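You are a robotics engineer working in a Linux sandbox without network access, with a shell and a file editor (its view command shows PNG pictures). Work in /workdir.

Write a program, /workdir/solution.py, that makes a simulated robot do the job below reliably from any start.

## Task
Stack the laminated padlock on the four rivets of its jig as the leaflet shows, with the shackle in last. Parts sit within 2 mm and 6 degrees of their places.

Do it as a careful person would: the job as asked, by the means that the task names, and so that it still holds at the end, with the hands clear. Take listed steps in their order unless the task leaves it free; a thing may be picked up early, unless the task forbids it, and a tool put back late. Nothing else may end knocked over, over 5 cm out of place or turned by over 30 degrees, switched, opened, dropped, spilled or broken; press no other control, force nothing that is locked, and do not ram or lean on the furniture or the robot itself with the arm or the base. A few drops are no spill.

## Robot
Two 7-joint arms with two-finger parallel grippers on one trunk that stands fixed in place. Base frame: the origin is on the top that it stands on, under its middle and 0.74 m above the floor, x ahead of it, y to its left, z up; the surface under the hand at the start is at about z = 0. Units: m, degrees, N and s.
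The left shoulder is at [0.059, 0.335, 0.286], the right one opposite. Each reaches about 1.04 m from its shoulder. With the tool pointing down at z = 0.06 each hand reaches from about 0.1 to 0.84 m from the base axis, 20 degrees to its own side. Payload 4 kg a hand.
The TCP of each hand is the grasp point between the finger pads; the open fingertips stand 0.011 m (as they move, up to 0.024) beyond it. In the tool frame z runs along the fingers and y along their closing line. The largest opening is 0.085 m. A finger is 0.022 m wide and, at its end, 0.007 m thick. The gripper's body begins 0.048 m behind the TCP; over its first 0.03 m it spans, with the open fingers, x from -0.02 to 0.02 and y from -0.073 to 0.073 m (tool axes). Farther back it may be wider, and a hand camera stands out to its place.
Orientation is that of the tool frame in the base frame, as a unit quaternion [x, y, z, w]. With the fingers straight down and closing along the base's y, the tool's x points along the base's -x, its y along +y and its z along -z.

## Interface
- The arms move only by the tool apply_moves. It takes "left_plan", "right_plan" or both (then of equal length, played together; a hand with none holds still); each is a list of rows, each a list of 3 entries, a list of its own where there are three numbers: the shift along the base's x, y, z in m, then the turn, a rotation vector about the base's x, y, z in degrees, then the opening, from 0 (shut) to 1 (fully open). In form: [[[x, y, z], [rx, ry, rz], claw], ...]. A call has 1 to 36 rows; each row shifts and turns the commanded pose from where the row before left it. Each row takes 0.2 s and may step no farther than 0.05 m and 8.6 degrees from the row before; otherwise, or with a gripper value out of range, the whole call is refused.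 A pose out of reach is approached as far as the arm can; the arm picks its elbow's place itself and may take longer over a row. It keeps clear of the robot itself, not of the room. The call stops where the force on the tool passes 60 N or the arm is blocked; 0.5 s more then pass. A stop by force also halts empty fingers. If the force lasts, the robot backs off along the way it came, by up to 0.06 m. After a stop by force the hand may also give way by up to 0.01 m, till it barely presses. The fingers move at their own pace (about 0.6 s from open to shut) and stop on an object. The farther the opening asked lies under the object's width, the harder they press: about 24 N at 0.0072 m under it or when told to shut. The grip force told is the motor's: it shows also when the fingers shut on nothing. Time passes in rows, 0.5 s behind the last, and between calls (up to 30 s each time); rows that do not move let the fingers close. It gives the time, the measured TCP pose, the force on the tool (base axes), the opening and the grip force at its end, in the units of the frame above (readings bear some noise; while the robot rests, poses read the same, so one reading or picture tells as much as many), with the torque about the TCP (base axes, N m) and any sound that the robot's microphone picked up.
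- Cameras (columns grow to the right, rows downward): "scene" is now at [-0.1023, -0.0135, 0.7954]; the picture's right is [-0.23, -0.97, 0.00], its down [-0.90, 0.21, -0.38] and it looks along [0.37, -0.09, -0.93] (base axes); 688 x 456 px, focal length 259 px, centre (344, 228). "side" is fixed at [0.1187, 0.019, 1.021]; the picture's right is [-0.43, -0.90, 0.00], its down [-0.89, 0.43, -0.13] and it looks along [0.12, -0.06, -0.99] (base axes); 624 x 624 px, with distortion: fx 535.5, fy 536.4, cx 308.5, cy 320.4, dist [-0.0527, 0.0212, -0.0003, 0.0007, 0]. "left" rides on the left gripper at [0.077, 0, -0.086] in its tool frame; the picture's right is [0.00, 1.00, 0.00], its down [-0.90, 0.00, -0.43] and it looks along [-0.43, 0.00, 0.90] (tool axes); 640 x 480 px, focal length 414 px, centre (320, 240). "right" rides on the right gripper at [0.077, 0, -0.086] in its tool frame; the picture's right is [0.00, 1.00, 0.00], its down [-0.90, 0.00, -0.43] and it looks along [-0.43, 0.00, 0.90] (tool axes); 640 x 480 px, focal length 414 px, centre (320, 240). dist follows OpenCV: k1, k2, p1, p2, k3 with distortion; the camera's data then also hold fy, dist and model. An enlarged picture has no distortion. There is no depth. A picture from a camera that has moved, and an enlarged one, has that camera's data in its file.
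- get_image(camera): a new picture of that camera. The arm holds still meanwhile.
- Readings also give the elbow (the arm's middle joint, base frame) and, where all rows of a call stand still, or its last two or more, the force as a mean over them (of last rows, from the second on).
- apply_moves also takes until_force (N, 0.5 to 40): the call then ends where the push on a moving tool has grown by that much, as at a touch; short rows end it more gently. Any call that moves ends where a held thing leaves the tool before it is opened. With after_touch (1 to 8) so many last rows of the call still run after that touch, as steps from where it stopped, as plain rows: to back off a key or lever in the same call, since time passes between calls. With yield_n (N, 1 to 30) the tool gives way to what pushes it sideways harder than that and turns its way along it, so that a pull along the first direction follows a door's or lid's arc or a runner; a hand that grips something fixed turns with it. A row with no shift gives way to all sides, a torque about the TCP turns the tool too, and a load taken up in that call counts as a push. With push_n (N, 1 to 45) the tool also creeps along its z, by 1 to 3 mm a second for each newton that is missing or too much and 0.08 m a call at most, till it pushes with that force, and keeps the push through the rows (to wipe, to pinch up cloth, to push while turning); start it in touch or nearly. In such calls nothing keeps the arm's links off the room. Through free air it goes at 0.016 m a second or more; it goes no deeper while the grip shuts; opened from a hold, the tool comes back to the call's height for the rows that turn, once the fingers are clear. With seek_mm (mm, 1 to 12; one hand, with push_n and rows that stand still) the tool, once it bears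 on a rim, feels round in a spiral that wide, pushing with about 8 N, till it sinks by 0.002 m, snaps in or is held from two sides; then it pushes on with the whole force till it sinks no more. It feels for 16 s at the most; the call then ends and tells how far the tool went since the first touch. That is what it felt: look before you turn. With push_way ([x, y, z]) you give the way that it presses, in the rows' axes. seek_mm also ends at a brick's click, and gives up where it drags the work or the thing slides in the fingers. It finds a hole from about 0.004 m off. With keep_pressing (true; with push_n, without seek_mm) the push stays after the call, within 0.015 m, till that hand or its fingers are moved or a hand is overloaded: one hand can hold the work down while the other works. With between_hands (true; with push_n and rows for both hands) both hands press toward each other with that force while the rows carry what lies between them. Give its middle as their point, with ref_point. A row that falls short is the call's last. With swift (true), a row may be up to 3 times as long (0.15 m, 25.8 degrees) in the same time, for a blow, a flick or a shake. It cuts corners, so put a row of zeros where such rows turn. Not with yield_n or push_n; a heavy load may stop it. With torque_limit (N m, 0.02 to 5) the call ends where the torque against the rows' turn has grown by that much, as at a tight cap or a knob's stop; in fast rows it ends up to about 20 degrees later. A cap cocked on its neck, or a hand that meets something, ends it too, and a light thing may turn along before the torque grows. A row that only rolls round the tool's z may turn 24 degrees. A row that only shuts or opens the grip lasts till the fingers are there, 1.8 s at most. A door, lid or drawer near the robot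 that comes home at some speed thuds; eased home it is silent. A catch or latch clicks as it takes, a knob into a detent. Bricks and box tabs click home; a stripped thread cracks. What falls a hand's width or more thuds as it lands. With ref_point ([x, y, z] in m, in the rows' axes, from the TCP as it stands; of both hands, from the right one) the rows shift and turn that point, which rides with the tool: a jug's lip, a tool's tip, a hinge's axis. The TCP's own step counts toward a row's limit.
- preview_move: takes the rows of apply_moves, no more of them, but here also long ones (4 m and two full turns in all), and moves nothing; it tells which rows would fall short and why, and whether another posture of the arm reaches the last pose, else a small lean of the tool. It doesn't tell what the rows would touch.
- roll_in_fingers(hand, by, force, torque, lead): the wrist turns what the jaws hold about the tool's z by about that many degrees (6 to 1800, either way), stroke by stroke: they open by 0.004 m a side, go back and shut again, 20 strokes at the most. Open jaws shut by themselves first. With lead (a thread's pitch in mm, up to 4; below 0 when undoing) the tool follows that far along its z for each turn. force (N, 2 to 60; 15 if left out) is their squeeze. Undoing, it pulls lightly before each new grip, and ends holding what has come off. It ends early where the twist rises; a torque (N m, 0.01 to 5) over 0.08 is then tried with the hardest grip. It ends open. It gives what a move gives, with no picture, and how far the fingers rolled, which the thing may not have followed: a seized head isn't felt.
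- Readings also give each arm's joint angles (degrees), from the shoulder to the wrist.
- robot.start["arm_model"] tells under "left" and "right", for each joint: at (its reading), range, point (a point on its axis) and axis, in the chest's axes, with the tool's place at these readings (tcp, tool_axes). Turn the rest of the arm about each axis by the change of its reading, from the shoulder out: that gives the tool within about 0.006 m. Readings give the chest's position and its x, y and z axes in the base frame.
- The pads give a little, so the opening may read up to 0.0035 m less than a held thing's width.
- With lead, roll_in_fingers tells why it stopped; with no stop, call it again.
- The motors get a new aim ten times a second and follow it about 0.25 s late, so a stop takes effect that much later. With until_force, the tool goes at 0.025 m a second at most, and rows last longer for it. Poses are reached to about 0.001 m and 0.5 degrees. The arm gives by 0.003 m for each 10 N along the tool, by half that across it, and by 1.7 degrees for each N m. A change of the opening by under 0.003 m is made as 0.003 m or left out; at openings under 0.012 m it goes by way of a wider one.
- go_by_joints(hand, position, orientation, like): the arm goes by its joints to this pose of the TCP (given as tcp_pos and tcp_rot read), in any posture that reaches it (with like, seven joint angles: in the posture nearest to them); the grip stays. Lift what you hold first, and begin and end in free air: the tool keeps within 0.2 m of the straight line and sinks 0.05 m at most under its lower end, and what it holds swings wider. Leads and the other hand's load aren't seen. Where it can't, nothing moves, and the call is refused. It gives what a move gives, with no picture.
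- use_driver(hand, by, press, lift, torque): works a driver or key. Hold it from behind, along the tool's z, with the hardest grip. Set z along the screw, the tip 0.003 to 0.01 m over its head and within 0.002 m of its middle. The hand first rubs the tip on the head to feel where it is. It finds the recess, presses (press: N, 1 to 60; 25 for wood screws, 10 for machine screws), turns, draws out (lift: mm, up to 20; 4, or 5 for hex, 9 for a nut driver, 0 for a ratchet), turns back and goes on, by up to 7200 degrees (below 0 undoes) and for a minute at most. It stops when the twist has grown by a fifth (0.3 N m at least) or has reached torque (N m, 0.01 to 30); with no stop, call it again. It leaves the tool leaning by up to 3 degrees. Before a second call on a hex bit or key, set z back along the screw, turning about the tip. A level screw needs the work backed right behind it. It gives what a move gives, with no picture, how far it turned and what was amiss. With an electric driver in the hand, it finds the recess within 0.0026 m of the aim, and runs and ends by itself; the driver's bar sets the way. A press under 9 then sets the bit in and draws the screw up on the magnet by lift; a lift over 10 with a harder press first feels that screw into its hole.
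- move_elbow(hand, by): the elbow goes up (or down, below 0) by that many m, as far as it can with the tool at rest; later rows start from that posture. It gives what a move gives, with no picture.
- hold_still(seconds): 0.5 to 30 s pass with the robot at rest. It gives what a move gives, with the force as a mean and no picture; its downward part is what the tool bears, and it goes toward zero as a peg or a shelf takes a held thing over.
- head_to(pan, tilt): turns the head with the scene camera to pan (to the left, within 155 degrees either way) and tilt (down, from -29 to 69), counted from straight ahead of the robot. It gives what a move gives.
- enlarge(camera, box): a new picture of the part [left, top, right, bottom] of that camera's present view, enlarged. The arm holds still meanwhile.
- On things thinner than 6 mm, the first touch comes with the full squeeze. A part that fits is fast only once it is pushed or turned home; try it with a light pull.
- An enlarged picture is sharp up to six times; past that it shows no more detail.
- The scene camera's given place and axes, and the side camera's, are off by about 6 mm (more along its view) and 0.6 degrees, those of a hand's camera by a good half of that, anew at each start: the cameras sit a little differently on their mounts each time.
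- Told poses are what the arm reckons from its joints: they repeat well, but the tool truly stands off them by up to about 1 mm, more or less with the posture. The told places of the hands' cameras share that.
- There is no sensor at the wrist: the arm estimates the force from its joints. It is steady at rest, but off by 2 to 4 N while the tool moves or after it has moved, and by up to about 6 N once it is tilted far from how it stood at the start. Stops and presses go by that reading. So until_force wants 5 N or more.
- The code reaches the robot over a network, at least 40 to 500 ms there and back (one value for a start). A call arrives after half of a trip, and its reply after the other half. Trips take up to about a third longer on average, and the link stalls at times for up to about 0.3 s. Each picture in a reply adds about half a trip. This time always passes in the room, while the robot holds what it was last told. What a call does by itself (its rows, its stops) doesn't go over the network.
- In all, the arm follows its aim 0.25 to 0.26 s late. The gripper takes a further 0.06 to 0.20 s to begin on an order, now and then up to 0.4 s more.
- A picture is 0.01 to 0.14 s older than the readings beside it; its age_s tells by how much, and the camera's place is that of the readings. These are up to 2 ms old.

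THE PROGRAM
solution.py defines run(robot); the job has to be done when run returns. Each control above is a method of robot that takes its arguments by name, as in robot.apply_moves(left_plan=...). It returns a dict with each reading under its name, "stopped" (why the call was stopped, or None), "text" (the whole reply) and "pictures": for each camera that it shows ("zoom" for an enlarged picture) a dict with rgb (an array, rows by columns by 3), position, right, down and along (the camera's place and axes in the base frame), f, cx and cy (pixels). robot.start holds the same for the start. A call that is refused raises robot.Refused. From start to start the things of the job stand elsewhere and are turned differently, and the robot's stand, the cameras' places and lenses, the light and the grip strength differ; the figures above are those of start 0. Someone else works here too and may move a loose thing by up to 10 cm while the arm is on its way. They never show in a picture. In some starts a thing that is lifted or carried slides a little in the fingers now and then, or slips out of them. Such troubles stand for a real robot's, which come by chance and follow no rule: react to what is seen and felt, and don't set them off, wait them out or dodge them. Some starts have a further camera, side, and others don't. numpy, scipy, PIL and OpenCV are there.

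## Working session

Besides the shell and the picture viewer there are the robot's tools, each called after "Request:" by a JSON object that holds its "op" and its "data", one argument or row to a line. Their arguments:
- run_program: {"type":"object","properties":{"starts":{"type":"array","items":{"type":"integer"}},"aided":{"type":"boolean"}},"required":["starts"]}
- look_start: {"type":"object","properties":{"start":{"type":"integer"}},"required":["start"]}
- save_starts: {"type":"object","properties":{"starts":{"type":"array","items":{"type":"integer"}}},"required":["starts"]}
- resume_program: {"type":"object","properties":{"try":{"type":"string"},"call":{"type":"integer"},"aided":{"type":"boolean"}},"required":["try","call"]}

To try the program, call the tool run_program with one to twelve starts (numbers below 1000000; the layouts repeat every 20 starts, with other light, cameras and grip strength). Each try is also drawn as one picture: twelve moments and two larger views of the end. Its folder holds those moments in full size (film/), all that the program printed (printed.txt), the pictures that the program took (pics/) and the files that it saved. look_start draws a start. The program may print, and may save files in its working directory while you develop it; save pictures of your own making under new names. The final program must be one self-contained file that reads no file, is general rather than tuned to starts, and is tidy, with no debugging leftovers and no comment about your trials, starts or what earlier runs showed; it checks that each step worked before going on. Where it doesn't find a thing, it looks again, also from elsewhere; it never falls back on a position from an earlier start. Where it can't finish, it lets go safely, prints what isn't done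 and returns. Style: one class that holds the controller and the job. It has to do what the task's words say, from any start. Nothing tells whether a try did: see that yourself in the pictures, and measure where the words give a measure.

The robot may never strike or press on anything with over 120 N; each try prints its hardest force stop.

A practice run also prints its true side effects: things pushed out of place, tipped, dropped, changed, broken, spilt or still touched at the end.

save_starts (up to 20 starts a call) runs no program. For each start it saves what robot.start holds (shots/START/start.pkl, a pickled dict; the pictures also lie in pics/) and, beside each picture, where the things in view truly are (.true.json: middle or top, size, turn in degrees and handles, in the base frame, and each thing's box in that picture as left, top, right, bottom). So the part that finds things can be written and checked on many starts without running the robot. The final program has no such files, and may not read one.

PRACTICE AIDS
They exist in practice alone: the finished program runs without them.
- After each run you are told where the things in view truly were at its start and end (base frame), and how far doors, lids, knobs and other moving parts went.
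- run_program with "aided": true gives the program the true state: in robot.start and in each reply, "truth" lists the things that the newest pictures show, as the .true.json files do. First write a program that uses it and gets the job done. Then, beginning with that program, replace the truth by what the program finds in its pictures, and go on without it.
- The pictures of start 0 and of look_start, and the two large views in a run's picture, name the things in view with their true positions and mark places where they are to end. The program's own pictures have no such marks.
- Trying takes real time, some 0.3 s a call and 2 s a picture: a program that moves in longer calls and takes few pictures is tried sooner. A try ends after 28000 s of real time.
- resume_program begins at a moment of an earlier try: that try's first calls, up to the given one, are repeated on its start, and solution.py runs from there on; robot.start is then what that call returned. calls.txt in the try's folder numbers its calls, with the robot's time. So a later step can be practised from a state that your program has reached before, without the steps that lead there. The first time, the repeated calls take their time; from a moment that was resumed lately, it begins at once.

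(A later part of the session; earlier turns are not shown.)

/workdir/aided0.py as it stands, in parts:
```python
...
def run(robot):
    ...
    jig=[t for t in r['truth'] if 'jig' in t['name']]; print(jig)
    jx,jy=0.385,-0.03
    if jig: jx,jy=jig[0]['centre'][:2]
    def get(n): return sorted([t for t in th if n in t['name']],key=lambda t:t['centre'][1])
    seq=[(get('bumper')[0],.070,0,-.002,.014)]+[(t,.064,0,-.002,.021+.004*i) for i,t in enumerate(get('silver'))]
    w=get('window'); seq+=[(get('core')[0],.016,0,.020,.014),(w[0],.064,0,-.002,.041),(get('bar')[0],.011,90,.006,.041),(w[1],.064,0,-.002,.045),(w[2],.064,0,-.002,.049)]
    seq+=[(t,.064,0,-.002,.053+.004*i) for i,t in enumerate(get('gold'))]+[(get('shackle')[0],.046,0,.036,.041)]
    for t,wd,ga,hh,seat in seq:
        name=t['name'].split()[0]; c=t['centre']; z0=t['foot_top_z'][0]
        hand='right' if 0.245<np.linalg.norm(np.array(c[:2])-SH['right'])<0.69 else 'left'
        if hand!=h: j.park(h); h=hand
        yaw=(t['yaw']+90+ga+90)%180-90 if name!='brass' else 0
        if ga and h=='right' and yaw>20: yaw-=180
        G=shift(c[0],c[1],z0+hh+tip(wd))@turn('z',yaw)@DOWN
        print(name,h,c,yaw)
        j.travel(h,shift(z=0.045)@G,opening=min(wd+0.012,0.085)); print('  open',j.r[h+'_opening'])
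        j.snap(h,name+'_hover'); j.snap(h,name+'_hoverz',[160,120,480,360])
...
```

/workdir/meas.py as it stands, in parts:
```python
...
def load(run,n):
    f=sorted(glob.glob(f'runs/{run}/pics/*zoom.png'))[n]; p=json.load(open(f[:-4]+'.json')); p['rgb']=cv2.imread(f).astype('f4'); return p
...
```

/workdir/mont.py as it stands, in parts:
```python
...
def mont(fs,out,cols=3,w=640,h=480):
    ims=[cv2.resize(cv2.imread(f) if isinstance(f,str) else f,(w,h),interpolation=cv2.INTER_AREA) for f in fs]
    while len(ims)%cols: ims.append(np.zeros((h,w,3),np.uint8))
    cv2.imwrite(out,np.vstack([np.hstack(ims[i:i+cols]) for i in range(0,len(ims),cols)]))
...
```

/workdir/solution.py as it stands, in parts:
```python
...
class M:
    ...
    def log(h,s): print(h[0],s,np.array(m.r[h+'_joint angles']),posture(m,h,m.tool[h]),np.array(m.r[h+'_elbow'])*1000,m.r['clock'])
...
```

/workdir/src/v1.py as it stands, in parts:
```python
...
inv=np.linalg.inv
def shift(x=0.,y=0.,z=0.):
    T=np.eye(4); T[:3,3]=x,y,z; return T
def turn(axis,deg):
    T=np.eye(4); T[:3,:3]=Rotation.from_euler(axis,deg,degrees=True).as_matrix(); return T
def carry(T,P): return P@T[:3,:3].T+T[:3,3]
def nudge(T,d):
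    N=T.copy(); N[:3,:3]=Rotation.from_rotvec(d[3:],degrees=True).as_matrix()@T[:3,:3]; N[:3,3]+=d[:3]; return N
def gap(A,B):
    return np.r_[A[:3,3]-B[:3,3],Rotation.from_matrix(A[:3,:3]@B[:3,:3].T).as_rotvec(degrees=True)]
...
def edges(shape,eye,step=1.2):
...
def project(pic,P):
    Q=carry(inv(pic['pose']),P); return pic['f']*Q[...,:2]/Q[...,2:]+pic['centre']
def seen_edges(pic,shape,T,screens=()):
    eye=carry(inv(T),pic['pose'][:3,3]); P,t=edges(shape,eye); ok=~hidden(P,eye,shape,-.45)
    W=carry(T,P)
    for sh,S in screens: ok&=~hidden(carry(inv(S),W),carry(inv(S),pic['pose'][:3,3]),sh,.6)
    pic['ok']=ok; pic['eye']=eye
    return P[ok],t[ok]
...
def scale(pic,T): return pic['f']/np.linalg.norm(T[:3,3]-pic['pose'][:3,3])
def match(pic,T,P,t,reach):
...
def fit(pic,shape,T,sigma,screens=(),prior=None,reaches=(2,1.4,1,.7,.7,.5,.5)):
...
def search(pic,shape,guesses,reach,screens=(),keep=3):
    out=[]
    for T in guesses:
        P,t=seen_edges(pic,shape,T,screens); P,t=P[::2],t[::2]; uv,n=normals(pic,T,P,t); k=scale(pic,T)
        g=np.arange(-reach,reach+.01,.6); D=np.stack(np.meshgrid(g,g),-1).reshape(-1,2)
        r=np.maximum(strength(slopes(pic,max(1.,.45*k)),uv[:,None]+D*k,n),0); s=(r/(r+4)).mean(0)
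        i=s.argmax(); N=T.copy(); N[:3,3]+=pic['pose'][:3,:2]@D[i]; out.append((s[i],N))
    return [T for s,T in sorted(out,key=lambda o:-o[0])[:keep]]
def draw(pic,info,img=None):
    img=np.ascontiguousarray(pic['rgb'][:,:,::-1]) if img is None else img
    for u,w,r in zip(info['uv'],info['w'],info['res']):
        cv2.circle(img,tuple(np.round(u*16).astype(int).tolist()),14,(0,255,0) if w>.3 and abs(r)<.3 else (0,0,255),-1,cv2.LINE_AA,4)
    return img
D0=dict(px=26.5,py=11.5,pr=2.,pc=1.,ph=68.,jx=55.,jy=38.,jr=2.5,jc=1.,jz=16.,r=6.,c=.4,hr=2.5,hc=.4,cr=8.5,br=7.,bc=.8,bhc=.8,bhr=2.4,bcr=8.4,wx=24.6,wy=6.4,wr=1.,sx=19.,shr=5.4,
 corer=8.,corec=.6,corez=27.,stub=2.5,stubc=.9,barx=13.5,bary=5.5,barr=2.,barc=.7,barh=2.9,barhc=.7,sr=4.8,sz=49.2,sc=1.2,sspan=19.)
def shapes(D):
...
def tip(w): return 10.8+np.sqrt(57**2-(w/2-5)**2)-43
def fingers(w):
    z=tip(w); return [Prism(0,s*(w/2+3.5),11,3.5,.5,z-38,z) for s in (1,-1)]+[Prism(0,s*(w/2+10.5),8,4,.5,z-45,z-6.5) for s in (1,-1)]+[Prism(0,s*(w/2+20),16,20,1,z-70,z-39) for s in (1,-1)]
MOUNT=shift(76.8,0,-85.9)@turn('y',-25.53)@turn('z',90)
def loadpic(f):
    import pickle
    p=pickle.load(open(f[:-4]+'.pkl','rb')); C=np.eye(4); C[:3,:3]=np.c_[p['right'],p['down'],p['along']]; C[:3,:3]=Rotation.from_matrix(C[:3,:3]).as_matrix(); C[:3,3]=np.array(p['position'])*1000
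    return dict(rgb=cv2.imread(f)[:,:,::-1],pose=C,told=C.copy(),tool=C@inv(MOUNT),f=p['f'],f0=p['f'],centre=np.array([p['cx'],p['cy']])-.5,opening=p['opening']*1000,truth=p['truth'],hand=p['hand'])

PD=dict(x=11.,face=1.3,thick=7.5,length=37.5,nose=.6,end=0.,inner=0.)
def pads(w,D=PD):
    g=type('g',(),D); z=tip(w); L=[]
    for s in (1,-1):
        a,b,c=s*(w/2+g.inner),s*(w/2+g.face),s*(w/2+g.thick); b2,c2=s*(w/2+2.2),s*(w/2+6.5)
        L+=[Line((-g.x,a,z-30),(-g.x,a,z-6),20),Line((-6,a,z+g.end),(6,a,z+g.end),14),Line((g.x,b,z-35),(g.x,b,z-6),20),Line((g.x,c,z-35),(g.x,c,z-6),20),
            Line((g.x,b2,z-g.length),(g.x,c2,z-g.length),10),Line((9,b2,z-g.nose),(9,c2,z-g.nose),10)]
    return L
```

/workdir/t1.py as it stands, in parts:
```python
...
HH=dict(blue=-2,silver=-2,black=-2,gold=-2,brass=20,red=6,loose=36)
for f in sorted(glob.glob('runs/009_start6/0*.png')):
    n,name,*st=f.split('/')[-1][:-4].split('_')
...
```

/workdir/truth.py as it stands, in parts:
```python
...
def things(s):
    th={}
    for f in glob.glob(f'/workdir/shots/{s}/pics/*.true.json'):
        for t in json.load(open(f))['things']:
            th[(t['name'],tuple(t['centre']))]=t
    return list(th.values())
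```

View /workdir/pics/m.png

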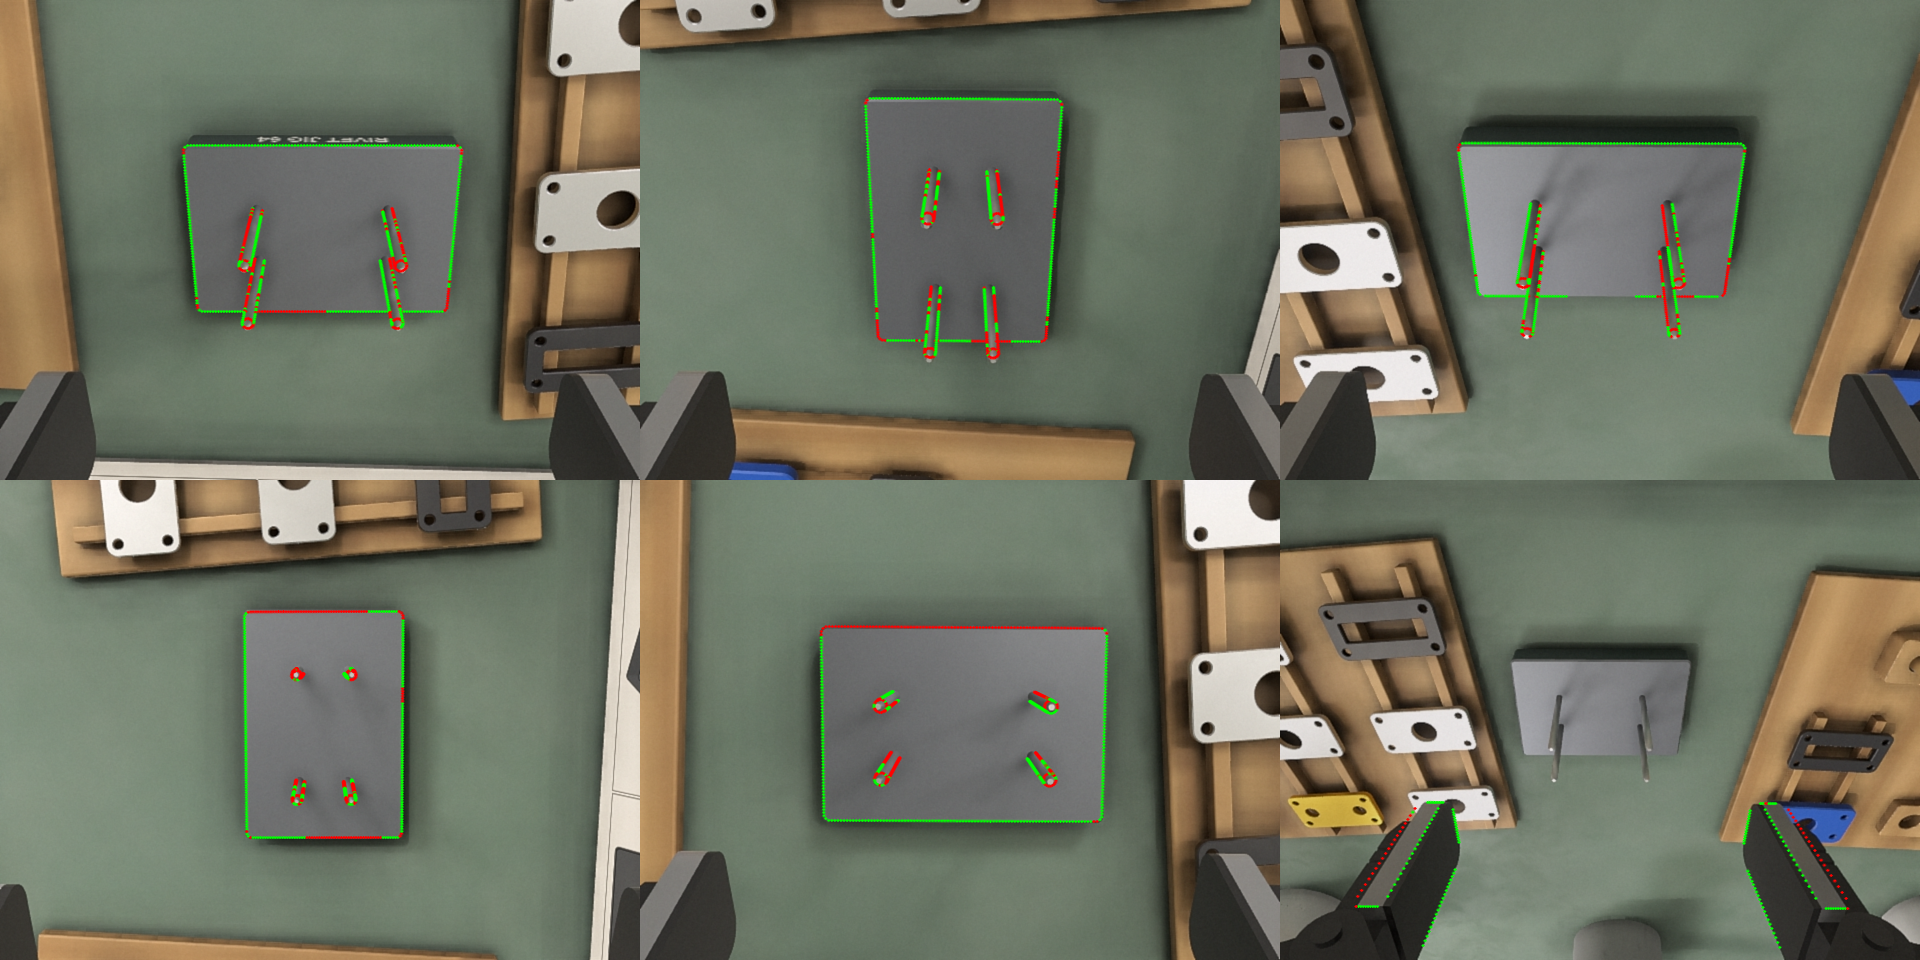

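```bash
cd /workdir && cat > t3.py <<'EOF'
import sys,glob,pickle,json; sys.path.insert(0,'src')
from v1 import *; import mont, truth
np.set_printoptions(precision=2,suppress=True,linewidth=220)
D=dict(D0); D.update({'pad_'+k:v for k,v in PD.items()}); D['pad_thick']=7.; D['f']=0.
D.update(c=.5,hc=.5,bc=1.,bhc=1.,sr=4.5,sspan=19.3)
try: D.update(json.load(open('dims.json')))
except Exception: pass
Dinit=dict(D)
def shape(k,D,p): return pads(p['opening'],{a[4:]:v for a,v in D.items() if a[:4]=='pad_'}) if k=='pads' else shapes(D)[k]
X={}; SIG={}; obs=[]
def var(k,s): X.setdefault(k,np.zeros(6)); SIG[k]=np.array(s,float)
for run,jy in (('40',-80),('24',20),('27',-80),('35',-80)):
    th={t['name'].split()[0]:t for t in truth.things(int(run)%20)}
    var(('m',run),[10,10,10,1,1,1])
    for f in sorted(glob.glob(f'runs/013_start{run}/0*.png')):
        k=f[:-4].split('_')[-1]
        if k in('survey','fz'): continue
        p=loadpic(f)
        if k=='fing':
            p['tool']=np.eye(4); obs.append(dict(p=p,k='pads',T=np.eye(4),m=('m',run),o=None,e=None,scr=(),f=f)); continue
        if k=='jig': T=shift(335,jy,0)@turn('z',90)
        else: t=th[k]; T=shift(*(np.r_[t['centre'][:2],t['foot_top_z'][0]]*1000))@turn('z',t['yaw'])
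        var(('o',run,k),[2,2,.5,.1,.1,2]); var(('e',f),[.4,.4,.4,.07,.07,.07])
        obs.append(dict(p=p,k=k,T=T,m=('m',run),o=('o',run,k),e=('e',f),scr=[(fingers(p['opening']),p['tool'])],f=f))
HH=dict(blue=-2,silver=-2,black=-2,gold=-2,brass=20,red=6,loose=36)
S=shapes(D)
for f in sorted(glob.glob('runs/009_start6/0*.png')):
    n,k,*st=f.split('/')[-1][:-4].split('_')
    if not st or st[0] not in('lift','overz'): continue
    p=loadpic(f); w=p['opening']; p['pose']=MOUNT.copy(); p['tool']=np.eye(4)
    T=shift(z=tip(w)+HH[k])@turn('y',180)@turn('z',0 if k=='red' else 90); scr=[(fingers(w),np.eye(4))]
    G=search(p,S[k],[T,shift(z=4)@T,shift(z=-4)@T],7,scr,1)[0]; F,sc,info=fit(p,S[k],G,[10,10,10,2,2,2],scr)
    var(('o',f),[5,5,5,3,3,3]); obs.append(dict(p=p,k=k,T=F,m=None,o=('o',f),e=None,scr=scr,f=f))
for run,v in (('40',[1.6,0,-6,0,0,.3]),('24',[4.2,-.6,0,.2,0,-.2]),('27',[-5.4,-.2,4,0,-.2,.4]),('35',[-.3,-2,-4.5,.2,.2,.1])): X[('m',run)][:]=v
def setup(o,X,D):
    p=o['p']; M=nudge(MOUNT,X[o['m']]) if o['m'] else MOUNT; C=p['tool']@M
    if o['e']: C=nudge(C,X[o['e']])
    p['pose']=C; p['f']=p['f0']*(1+D['f']/100)
    return nudge(o['T'],X[o['o']]) if o['o'] else o['T']
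for o in obs:
    if o['e']:
        T=setup(o,X,D); G=search(o['p'],shape(o['k'],D,o['p']),[T],2.5,o['scr'],1)[0]; X[o['e']][:3]=-(G-T)[:3,3]
keys=list(X); dk=list(D); n=6*len(keys)+len(dk)
dep={k:[d for d in dk if d=='f' or shape(k,{**D,d:D[d]+.01},obs[0]['p'])!=shape(k,D,obs[0]['p'])] for k in list(S)+['pads']}
for it,reach in enumerate((1.6,1.2,1,.8,.7,.6,.5,.5,.5)):
    H=np.zeros((n,n)); g=np.zeros(n); sc={}
    for o in obs:
        p=o['p']; T=setup(o,X,D); sh=shape(o['k'],D,p); P,t=seen_edges(p,sh,T,o['scr']); ok=p['ok']; eye=p['eye']
        uv,nn,off,w,inside=match(p,T,P,t,reach); k=scale(p,T); cols=[];idx=[]
        o['info']=dict(uv=uv,w=w,res=off); sc.setdefault(o['k'],[]).append((w*np.exp(-(off/.35)**2)).sum()/max(inside.sum(),1))
        for key in (o['m'],o['o'],o['e']):
            if key:
                for i in range(6):
                    X[key][i]+=.01; T2=setup(o,X,D); cols.append(((project(p,carry(T2,P))-uv)*nn).sum(1)/.01/k); X[key][i]-=.01; idx.append(keys.index(key)*6+i)
        for d in dep[o['k']]:
            for e in (1e-4,-1e-4):
                D2={**D,d:D[d]+e}; P2,_=edges(shape(o['k'],D2,p),eye)
                if len(P2)==len(ok):
                    T2=setup(o,X,D2); c=((project(p,carry(T2,P2[ok]))-uv)*nn).sum(1)/e/k; c[abs(c)>50]=0; cols.append(c); idx.append(6*len(keys)+dk.index(d)); break
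        setup(o,X,D); A=np.stack(cols,1); W=w/(1+(off/(.45*reach))**2)**2/.5**2
        H[np.ix_(idx,idx)]+=A.T@(A*W[:,None]); g[idx]+=A.T@(W*off)
    pr=np.r_[np.concatenate([SIG[k] for k in keys]),[3 if d=='f' else .7 for d in dk]]; x0=np.r_[np.concatenate([X[k] for k in keys]),[D[d]-Dinit[d] for d in dk]]
    H+=np.diag(pr**-2.); d=np.linalg.solve(H,g-x0/pr**2)
    for i,k in enumerate(keys): X[k]+=d[6*i:6*i+6]
    for i,k in enumerate(dk): D[k]+=d[6*len(keys)+i]
    if it in(0,8): print(it,{k:round(float(np.mean(v)),2) for k,v in sc.items()})
sd=np.sqrt(np.diag(inv(H)))[6*len(keys):]
print(' '.join(f'{k}={D[k]:.2f}±{s:.2f}' for k,s in zip(dk,sd)))
for k in keys:
    if k[0]=='m' or (k[0]=='o' and len(k)==3 and k[2]=='jig'): print(k,X[k])
print('kin',np.std([X[k] for k in keys if k[0]=='e'],0))
json.dump(D,open('dims_new.json','w'))
pick=[o for o in obs if any(s in o['f'] for s in sys.argv[1:])]
if pick: mont.mont([draw(o['p'],o['info']) for o in pick],'pics/m.png',3,640,480)
EOF
time python3 t3.py 24/007 24/017 24/018 24/021 096_ 047_
```

```text
0 {'jig': 0.38, 'pads': 0.56, 'loose': 0.34, 'red': 0.75, 'blue': 0.78, 'brass': 0.69, 'silver': 0.76, 'black': 0.63, 'gold': 0.74}
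8 {'jig': 0.64, 'pads': 0.94, 'loose': 0.66, 'red': 0.94, 'blue': 0.92, 'brass': 0.83, 'silver': 0.87, 'black': 0.89, 'gold': 0.89}
px=26.64±0.02 py=11.50±0.01 pr=2.03±0.01 pc=1.19±0.52 ph=67.81±0.52 jx=54.98±0.06 jy=37.62±0.04 jr=2.95±0.17 jc=1.71±0.53 jz=15.29±0.53 r=4.65±0.10 c=0.42±0.02 hr=2.41±0.02 hc=0.45±0.02 cr=8.41±0.02 br=7.02±0.13 bc=0.89±0.04 bhc=0.91±0.05 bhr=2.33±0.03 bcr=8.33±0.03 wx=24.39±0.05 wy=6.02±0.03 wr=1.18±0.24 sx=19.14±0.06 shr=5.12±0.04 corer=7.96±0.04 corec=0.74±0.31 corez=27.12±0.55 stub=2.50±0.05 stubc=1.25±0.32 barx=13.45±0.05 bary=5.52±0.03 barr=2.04±0.17 barc=0.88±0.05 barh=2.88±0.03 barhc=0.84±0.10 sr=4.71±0.01 sz=48.30±0.31 sc=0.97±0.41 sspan=19.07±0.04 pad_x=11.01±0.24 pad_face=1.54±0.19 pad_thick=6.64±0.21 pad_length=37.19±0.33 pad_nose=0.38±0.23 pad_end=0.25±0.35 pad_inner=0.10±0.15 f=-0.43±0.19
('m', '40') [ 1.82 -0.15 -4.65 -0.13 -0.07  0.27]
('o', '40', 'jig') [ 0.31  0.28 -0.07 -0.04 -0.14  0.03]
('m', '24') [ 4.12 -0.39  1.05  0.18 -0.21 -0.17]
('o', '24', 'jig') [-0.12  0.26 -0.01  0.05 -0.09  0.09]
('m', '27') [-5.09 -0.44  4.9  -0.03 -0.41  0.32]
('o', '27', 'jig') [ 0.57  0.63  0.06  0.01 -0.09  0.05]
('m', '35') [-0.29 -1.91 -2.63  0.16  0.09  0.16]
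('o', '35', 'jig') [ 0.08  0.17 -0.43 -0.07 -0.11  0.12]
kin [0.12 0.1  0.13 0.01 0.02 0.01]
real	0m17.478s
user	0m16.634s
sys	0m0.928s
```

View /workdir/pics/m.png

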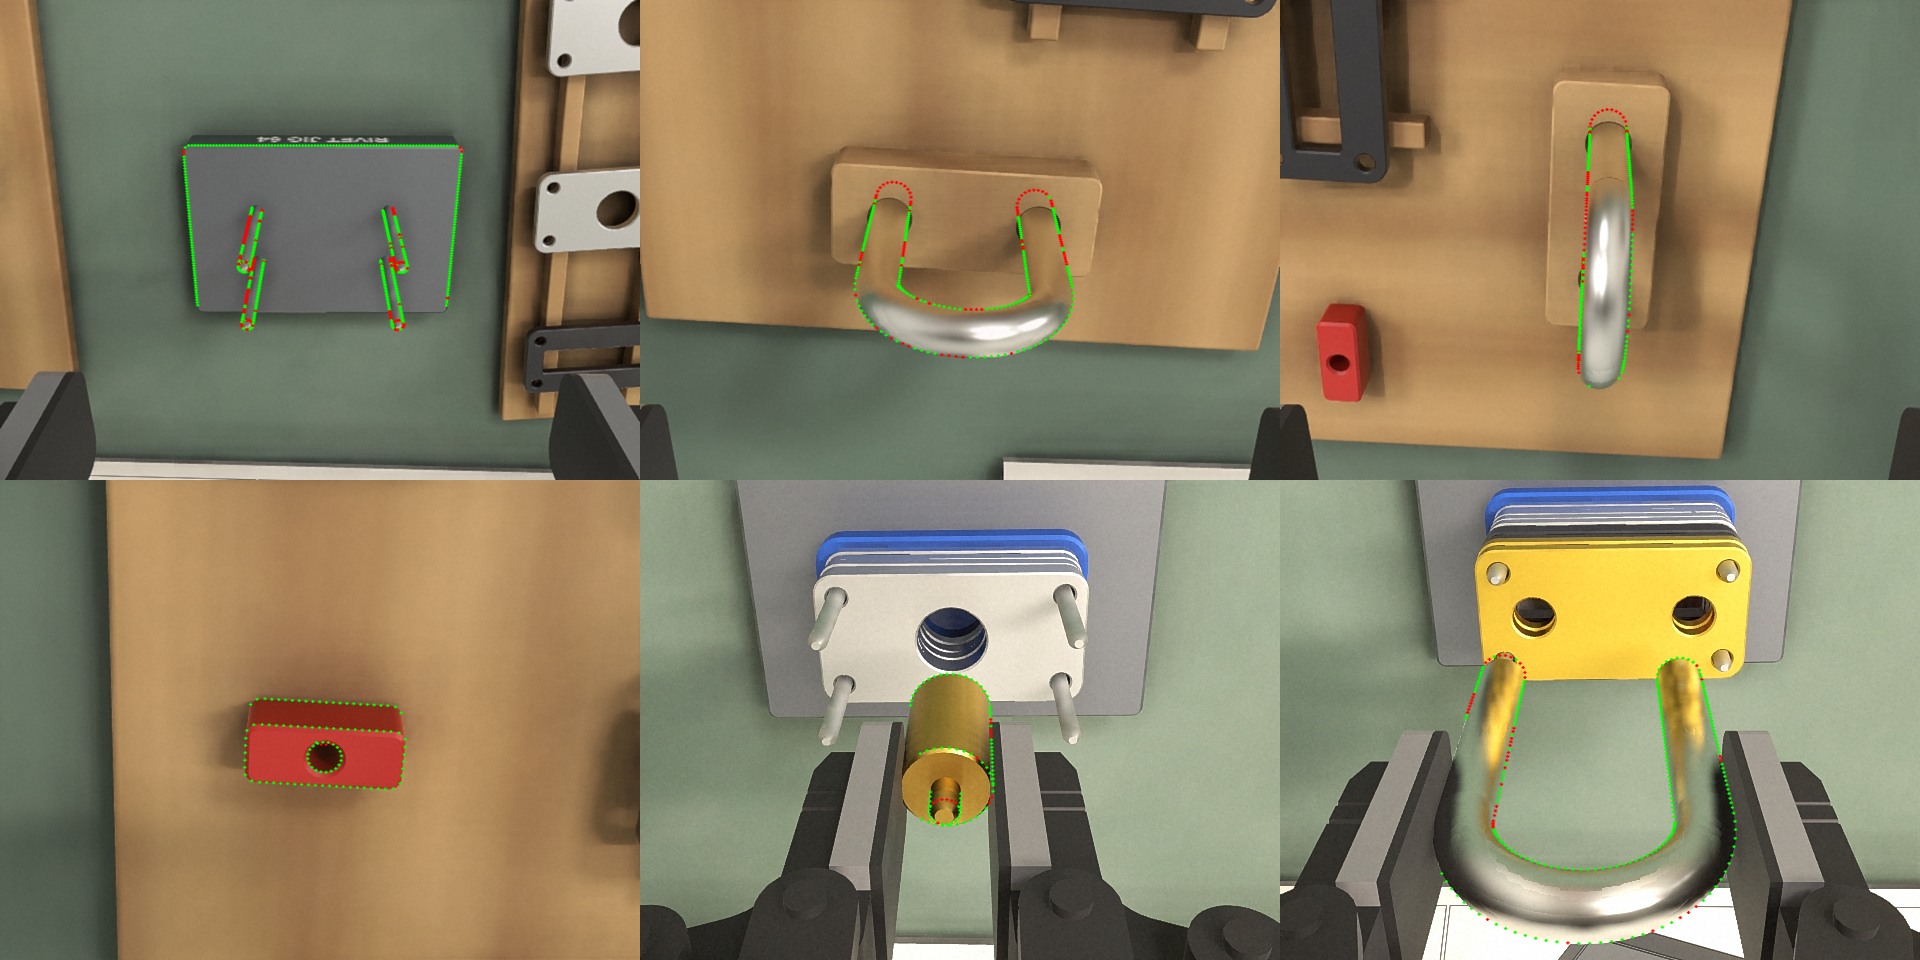

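```bash
cd /workdir && cp dims_new.json dims.json && python3 - <<'EOF'
import json
D=json.load(open('dims.json')); D['f']=0; D['pad_x']=11; D['pad_inner']=0; D['pad_end']=0; D['jz']=16; D['jc']=1.5; D['ph']=68; D['corez']=27
json.dump(D,open('dims.json','w'))
EOF
sed -i "s/\[3 if d=='f' else .7 for d in dk\]/[.001 if d in ('f','pad_x','pad_inner','pad_end','jz','ph','corez') else .7 for d in dk]/" t3.py && python3 t3.py && cat > t4.py <<'EOF'
import sys,glob,pickle,json; sys.path.insert(0,'src')
from v1 import *; import mont, truth
import matplotlib; matplotlib.use('Agg'); import matplotlib.pyplot as plt
fig,ax=plt.subplots(1,2,figsize=(19,10))
col=dict(blue='b',silver='c',black='k',gold='y',brass='orange',red='r',loose='m',wood='saddlebrown',table='g',rivet='gray')
OFF=dict(blue=[(17,0,7),(-17,0,7)],silver=[(18,0,4),(-18,0,4)],black=[(0,11.5,4),(0,-11.5,4)],gold=[(0,0,4),(0,8,4)],brass=[(0,0,20),(0,0,27),(0,0,14)],red=[(7,0,12),(-7,0,12)],loose=[(0,0,69),(8,0,67),(-8,0,67)],rivet=[(42,0,16),(-42,0,16)],plate=[(47,0,9),(-47,0,9),(47,70,9),(-47,-70,9)])
for f in sorted(glob.glob('runs/01[234]*/0*survey.png')):
    p=loadpic(f); s=int(f.split('/')[1].split('start')[1]); img=cv2.blur(p['rgb'],(3,3)).astype(float)
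    px=img[:300].reshape(-1,3); g=px[(px[:,1]>px[:,0]*1.02)&(px[:,1]>px[:,2])]; ref=np.median(g,0)
    for t in p['truth']:
        k=t['name'].split()[0]
        if k not in OFF: continue
        T=shift(*(np.r_[t['centre'][:2],t['foot_top_z'][0]]*1000))@turn('z',t['yaw'])
        for u,v in project(p,carry(T,np.array(OFF[k],float))):
            if 3<u<636 and 3<v<476 and (v<300 or 170<u<470):
                c=np.log((img[int(v+.5),int(u+.5)]+4)/(ref+4)); kk='wood' if k=='plate' else k
                ax[0].plot(c[0]-c[1],c[1]-c[2],'.',color=col[kk]); ax[1].plot(c[0]-c[1],c.mean(),'.',color=col[kk])
    for c in np.log((img[:280:70,::90].reshape(-1,3)+4)/(ref+4)):
        if c[0]-c[1]<.1: ax[0].plot(c[0]-c[1],c[1]-c[2],',',color='g'); ax[1].plot(c[0]-c[1],c.mean(),',',color='g')
for a in ax: a.grid()
plt.tight_layout(); plt.savefig('pics/m.png',dpi=90)
EOF
python3 t4.py
```

```text
0 {'jig': 0.41, 'pads': 0.64, 'loose': 0.43, 'red': 0.77, 'blue': 0.79, 'brass': 0.63, 'silver': 0.83, 'black': 0.84, 'gold': 0.85}
8 {'jig': 0.63, 'pads': 0.93, 'loose': 0.65, 'red': 0.94, 'blue': 0.93, 'brass': 0.83, 'silver': 0.87, 'black': 0.89, 'gold': 0.89}
px=26.60±0.02 py=11.48±0.01 pr=2.02±0.01 pc=1.63±0.28 ph=68.00±0.00 jx=54.88±0.04 jy=37.53±0.03 jr=3.03±0.18 jc=2.49±0.30 jz=16.00±0.00 r=4.70±0.09 c=0.43±0.02 hr=2.41±0.02 hc=0.46±0.02 cr=8.39±0.03 br=7.06±0.13 bc=0.90±0.04 bhc=0.92±0.05 bhr=2.32±0.02 bcr=8.32±0.03 wx=24.36±0.05 wy=6.02±0.03 wr=1.19±0.24 sx=19.12±0.06 shr=5.10±0.04 corer=7.94±0.04 corec=0.70±0.11 corez=27.00±0.00 stub=2.50±0.05 stubc=1.37±0.21 barx=13.42±0.05 bary=5.51±0.02 barr=2.04±0.17 barc=0.89±0.05 barh=2.87±0.03 barhc=0.85±0.10 sr=4.71±0.01 sz=48.10±0.31 sc=0.89±0.42 sspan=19.06±0.04 pad_x=11.00±0.00 pad_face=1.43±0.03 pad_thick=6.51±0.03 pad_length=37.51±0.07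 pad_nose=0.67±0.09 pad_end=0.00±0.00 pad_inner=0.00±0.00 f=-0.00±0.00
('m', '40') [ 1.72 -0.11 -5.23 -0.12  0.01  0.28]
('o', '40', 'jig') [ 0.29  0.27 -0.13 -0.03 -0.14  0.02]
('m', '24') [ 4.03 -0.37  0.46  0.19 -0.14 -0.16]
('o', '24', 'jig') [-0.13  0.27 -0.05  0.06 -0.08  0.09]
('m', '27') [-5.18 -0.39  4.34 -0.02 -0.33  0.33]
('o', '27', 'jig') [ 0.51  0.63 -0.06  0.03 -0.07  0.02]
('m', '35') [-0.37 -1.87 -3.21  0.17  0.17  0.17]
('o', '35', 'jig') [ 0.05  0.19 -0.49 -0.06 -0.09  0.09]
kin [0.13 0.09 0.13 0.01 0.02 0.01]Traceback (most recent call last):
  File "/workdir/t4.py", line 3, in <module>
    import matplotlib; matplotlib.use('Agg'); import matplotlib.pyplot as plt
    ^^^^^^^^^^^^^^^^^
ModuleNotFoundError: No module named 'matplotlib'
```

View /workdir/pics/m.png

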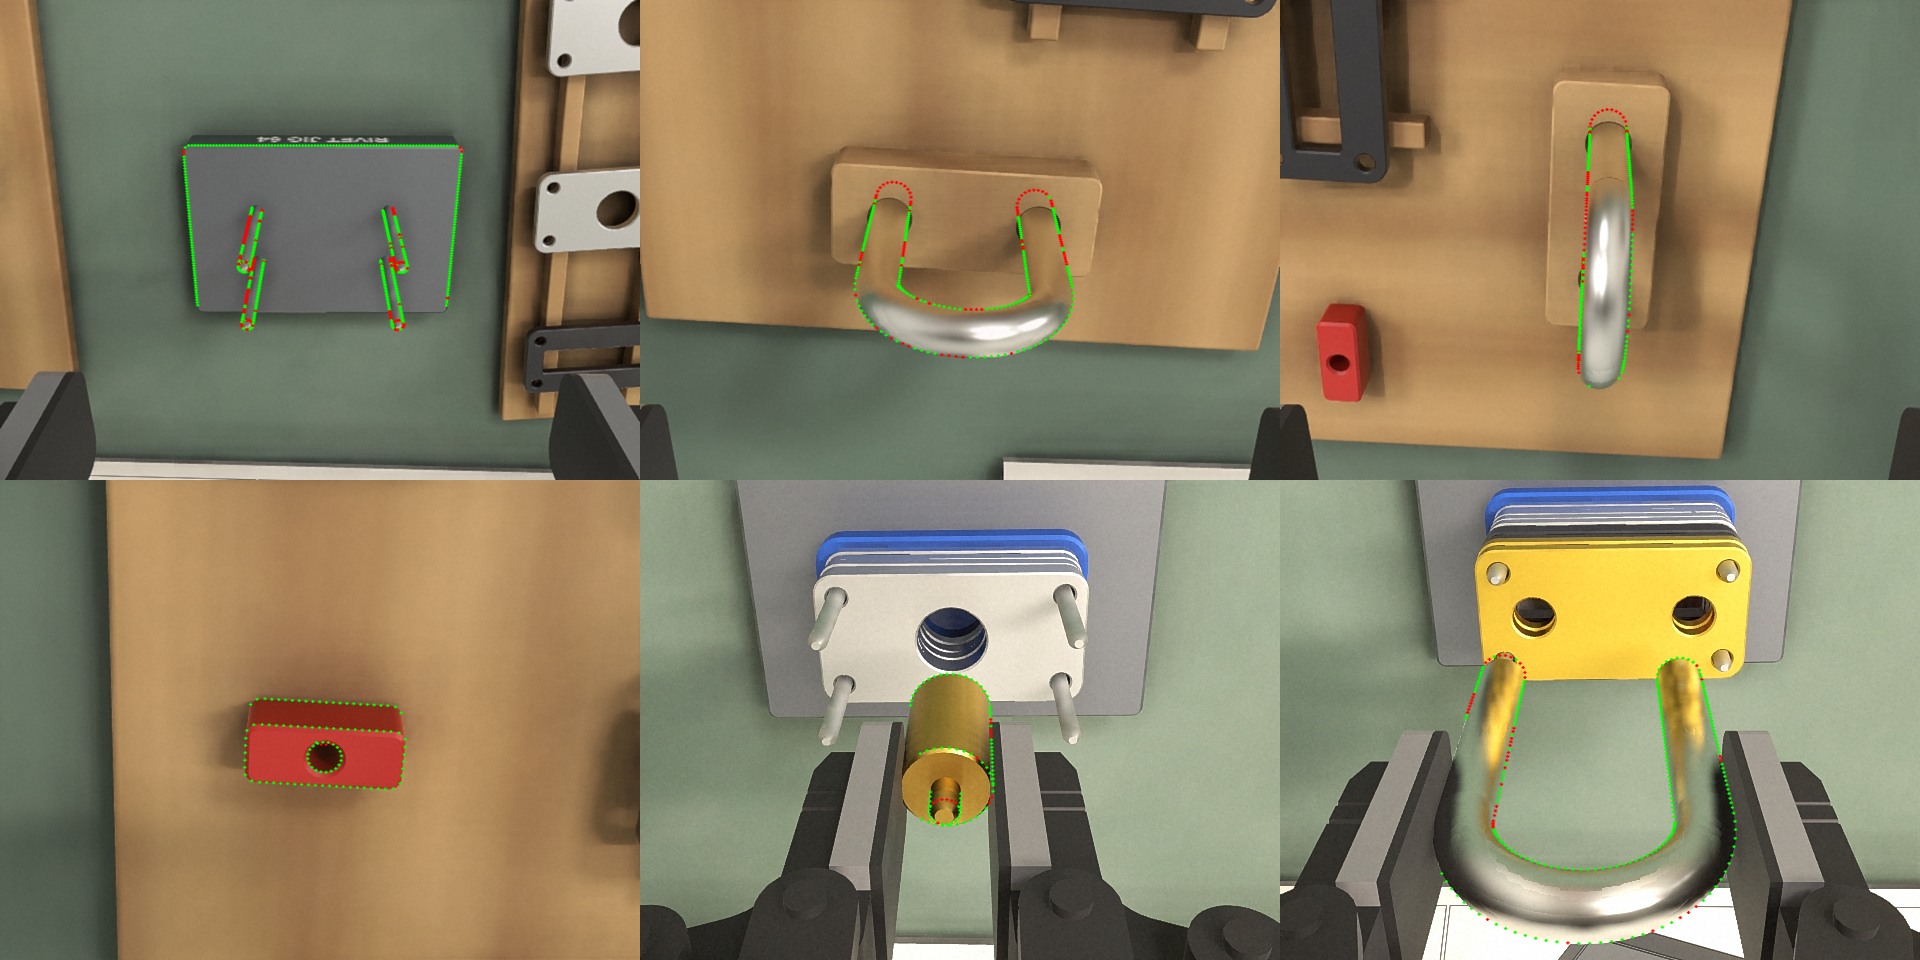

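```bash
cd /workdir && cp dims_new.json dims.json && cat > t4.py <<'EOF'
import sys,glob,pickle,json; sys.path.insert(0,'src')
from v1 import *; import mont, truth
im=np.full((800,1600,3),255,np.uint8)
def px(a,x,y): return (int(a*800+300+x*250),int(480-y*220))
for a in (0,1):
    for v in np.arange(-1.5,2.1,.5):
        if v>=-1: cv2.line(im,px(a,v,-1.5),px(a,v,2.2),(210,)*3); cv2.putText(im,str(v),px(a,v,-1.4),0,.5,(0,0,0))
        cv2.line(im,px(a,-1.2,v),px(a,2,v),(210,)*3); cv2.putText(im,str(v),px(a,-1.18,v),0,.5,(0,0,0))
col=dict(blue=(255,0,0),silver=(255,255,0),black=(0,0,0),gold=(0,220,220),brass=(0,128,255),red=(0,0,255),loose=(255,0,255),wood=(20,60,120),table=(0,160,0),rivet=(128,128,128))
OFF=dict(blue=[(17,0,7),(-17,0,7)],silver=[(18,0,4),(-18,0,4)],black=[(0,11.5,4),(0,-11.5,4)],gold=[(0,0,4),(0,8,4)],brass=[(0,0,20),(0,0,27),(0,0,14)],red=[(7,0,12),(-7,0,12)],loose=[(0,0,69),(8,0,67),(-8,0,67)],rivet=[(42,0,16),(-42,0,16)],plate=[(47,0,9),(-47,0,9),(47,70,9),(-47,-70,9)])
for f in sorted(glob.glob('runs/01[234]*/0*survey.png')):
    p=loadpic(f); img=cv2.blur(p['rgb'],(3,3)).astype(float)
    q=img[:300].reshape(-1,3); g=q[(q[:,1]>q[:,0]*1.02)&(q[:,1]>q[:,2])]; ref=np.median(g,0)
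    def dot(c,k,r): cv2.circle(im,px(0,c[0]-c[1],c[1]-c[2]),r,col[k],-1); cv2.circle(im,px(1,c[0]-c[1],c.mean()),r,col[k],-1)
    for c in np.log((img[:280:70,::90].reshape(-1,3)+4)/(ref+4)):
        if c[0]-c[1]<.1: dot(c,'table',1)
    for t in p['truth']:
        k=t['name'].split()[0]
        if k not in OFF: continue
        T=shift(*(np.r_[t['centre'][:2],t['foot_top_z'][0]]*1000))@turn('z',t['yaw'])
        for u,v in project(p,carry(T,np.array(OFF[k],float))):
            if 3<u<636 and 3<v<476 and (v<300 or 170<u<470):
                dot(np.log((img[int(v+.5),int(u+.5)]+4)/(ref+4)),'wood' if k=='plate' else k,2)
    if '000' in f: print(ref,end='')
cv2.imwrite('pics/m.png',im)
EOF
python3 t4.py
```

```text
[128. 138. 116.][129. 143. 121.][113. 131. 117.][133. 149. 127.][131. 147. 127.][136. 151. 130.][133. 152. 131.][121. 138. 118.][129. 143. 125.][129. 140. 119.][127. 143. 124.][142. 175. 164.][124. 144. 125.]
```

View /workdir/pics/m.png

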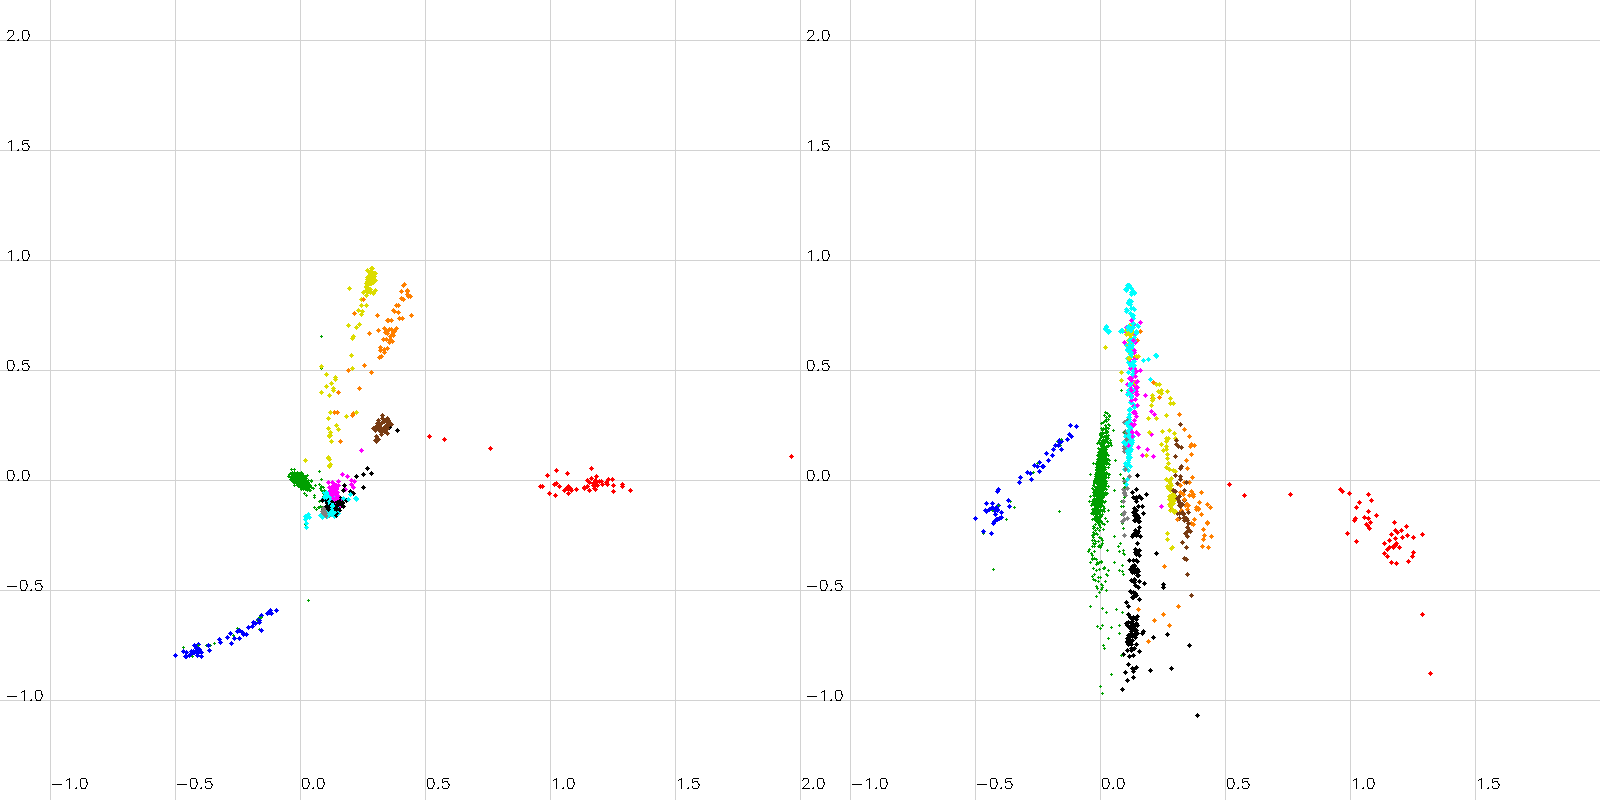

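```bash
cd /workdir && grep -h -i "reach\|fall" runs/00[56]*/printed.txt | cut -c1-330 | sort | uniq | head -8; python3 - <<'EOF'
import pickle,sys; sys.path.insert(0,'src')
from v1 import *
np.set_printoptions(precision=2,suppress=True,linewidth=200)
for s in (0,3,5,11,18):
    r=pickle.load(open(f'shots/{s}/start.pkl','rb'))
    for h in ('left','right'):
        p=r['pictures'][h]; C=np.eye(4); C[:3,:3]=np.c_[p['right'],p['down'],p['along']]; C[:3,3]=np.array(p['position'])*1000
        T=shift(*np.multiply(r[h+'_tcp_pos'],1000)); T[:3,:3]=Rotation.from_quat(r[h+'_tcp_rot']).as_matrix()
        print(s,h,gap(inv(T)@C,MOUNT),p['f'],p['rgb'].shape,r['arm_model'][h]['point'][:2],r['chest position'])
print({k:v for k,v in p.items() if k!='rgb'})
EOF
```

```text
PV left [0.168, 0.309, 0.035] [0. 0. 0.] {'stopped': None, 'text': "left hand would fall short: row 2 (row 2: the arm would meet the robot's body; short by 0.228 m and 0.0 degrees; no clear posture reaches the last pose from here; it does with the tool turned by [0.0, 30.0, 0.0] degrees about the base axes)", 'left hand would fa
PV right [0.153, -0.081, 0.035] 0 0 every row is in reach
PV right [0.168, -0.003, 0.035] 0 0 every row is in reach
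PV right [0.168, 0.309, 0.035] -172 -10 right hand would fall short: row 2 (row 2: the arm would meet the other arm; short by 0.005 m and 0.0 degrees; another posture of the arm reaches the last pose)
PV right [0.168, 0.309, 0.035] -172 0 right hand would fall short: row 2, 3 (row 2: the arm would meet the other arm; short by 0.005 m and 0.0 degrees; no clear posture reaches the last pose from here; it does with the tool turned by [15.0, 2.0, 0.0] degrees about the base axes)
PV right [0.168, 0.309, 0.035] -172 10 right hand would fall short: row 2, 3 (row 2: the arm would meet the other arm; short by 0.005 m and 0.0 degrees; no clear posture reaches the last pose from here; it does with the tool turned by [15.0, 2.0, 3.0] degrees about the base axes)
PV right [0.168, 0.309, 0.035] -82 -10 right hand would fall short: row 2, 3 (row 2: the arm would meet the other arm; short by 0.018 m and 0.0 degrees; no clear posture reaches the last pose from here; it does with the tool turned by [18.0, 24.0, -4.0] degrees about the base axes)
PV right [0.168, 0.309, 0.035] -82 0 right hand would fall short: row 2, 3 (row 2: the arm would meet the other arm; short by 0.018 m and 0.0 degrees; no clear posture reaches the last pose from here; it does with the tool turned by [18.0, 24.0, 0.0] degrees about the base axes)
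0 left [-0.27 -0.1   0.25  0.03  0.06 -0.06] 414.5 (480, 640, 3) [[0.06, 0.33, -0.1283], [0.0588, 0.3352, 0.0]] [0.0, -0.0001, 0.2859]
0 right [-0.27  0.37 -0.05  0.09  0.04  0.02] 414.5 (480, 640, 3) [[0.06, -0.33, -0.1283], [0.0581, -0.335, 0.0]] [0.0, -0.0001, 0.2859]
3 left [-0.3   0.07  0.3   0.01  0.   -0.1 ] 414.5 (480, 640, 3) [[0.06, 0.33, -0.1283], [0.0573, 0.3346, 0.0]] [-0.0, 0.0001, 0.2858]
3 right [-0.5   0.   -0.1  -0.02  0.02 -0.02] 414.5 (480, 640, 3) [[0.06, -0.33, -0.1283], [0.0594, -0.3353, 0.0]] [-0.0, 0.0001, 0.2858]
5 left [-0.2   0.    0.2   0.03  0.1  -0.01] 414.5 (480, 640, 3) [[0.06, 0.33, -0.1283], [0.0623, 0.3349, 0.0]] [0.0, 0.0001, 0.2858]
5 right [ 0.13 -0.18  0.25 -0.01  0.09  0.04] 414.5 (480, 640, 3) [[0.06, -0.33, -0.1283], [0.0647, -0.3275, 0.0]] [0.0, 0.0001, 0.2858]
11 left [ 0.2   0.1   0.3  -0.03  0.1   0.09] 414.5 (480, 640, 3) [[0.06, 0.33, -0.1283], [0.0573, 0.3346, 0.0]] [-0.0001, -0.0001, 0.2857]
11 right [ 0.1   0.7   0.   -0.03  0.1   0.06] 414.5 (480, 640, 3) [[0.06, -0.33, -0.1283], [0.0595, -0.3354, 0.0]] [-0.0001, -0.0001, 0.2857]
18 left [-0.    0.4   0.2   0.11 -0.06  0.03] 414.5 (480, 640, 3) [[0.06, 0.33, -0.1283], [0.0624, 0.3348, 0.0]] [-0.0, 0.0, 0.2859]
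18 right [-0.3   0.14 -0.1   0.12  0.01  0.04] 414.5 (480, 640, 3) [[0.06, -0.33, -0.1283], [0.0625, -0.3348, 0.0]] [-0.0, 0.0, 0.2859]
{'position': array([ 0.37, -0.44,  0.35]), 'right': array([0., 1., 0.]), 'down': array([ 0.9 , -0.  ,  0.43]), 'along': array([ 0.43,  0.  , -0.9 ]), 'f': 414.5, 'cx': 320.0, 'cy': 240.0, 'age_s': 0.087}
```

```bash
cd /workdir && python3 - <<'EOF'
import pickle,sys,glob; sys.path.insert(0,'src')
from v1 import *
np.set_printoptions(precision=6,suppress=True,linewidth=200)
r=pickle.load(open(f'shots/11/start.pkl','rb')); p=r['pictures']['right']; print(p['position'],p['right'],p['along'],r['right_tcp_pos'],r['right_tcp_rot'])
G=[]
for f in sorted(glob.glob('runs/013*/0*.pkl')):
    p=pickle.load(open(f,'rb')); q=loadpic(f[:-4]+'.png'); G.append(gap(inv(p['tool'])@q['told'],MOUNT))
print(p['position'],p['right'],p['f'],p['cx']); print(np.mean(G,0),np.std(G,0))
EOF
```

```text
[ 0.3557 -0.1556  0.3767] [0.001  1.     0.0006] [ 0.4294  0.     -0.9031] [0.4326, -0.1563, 0.2908] [0.0, 1.0, 0.0, 0.0]
[ 0.3319 -0.3312  0.2041] [0.0011 1.     0.0015] 1105.4 320.0
[-0.065305  0.080411 -0.019319  0.00458   0.03457   0.024611] [0.338181 0.419476 0.233796 0.081794 0.079731 0.086153]
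```

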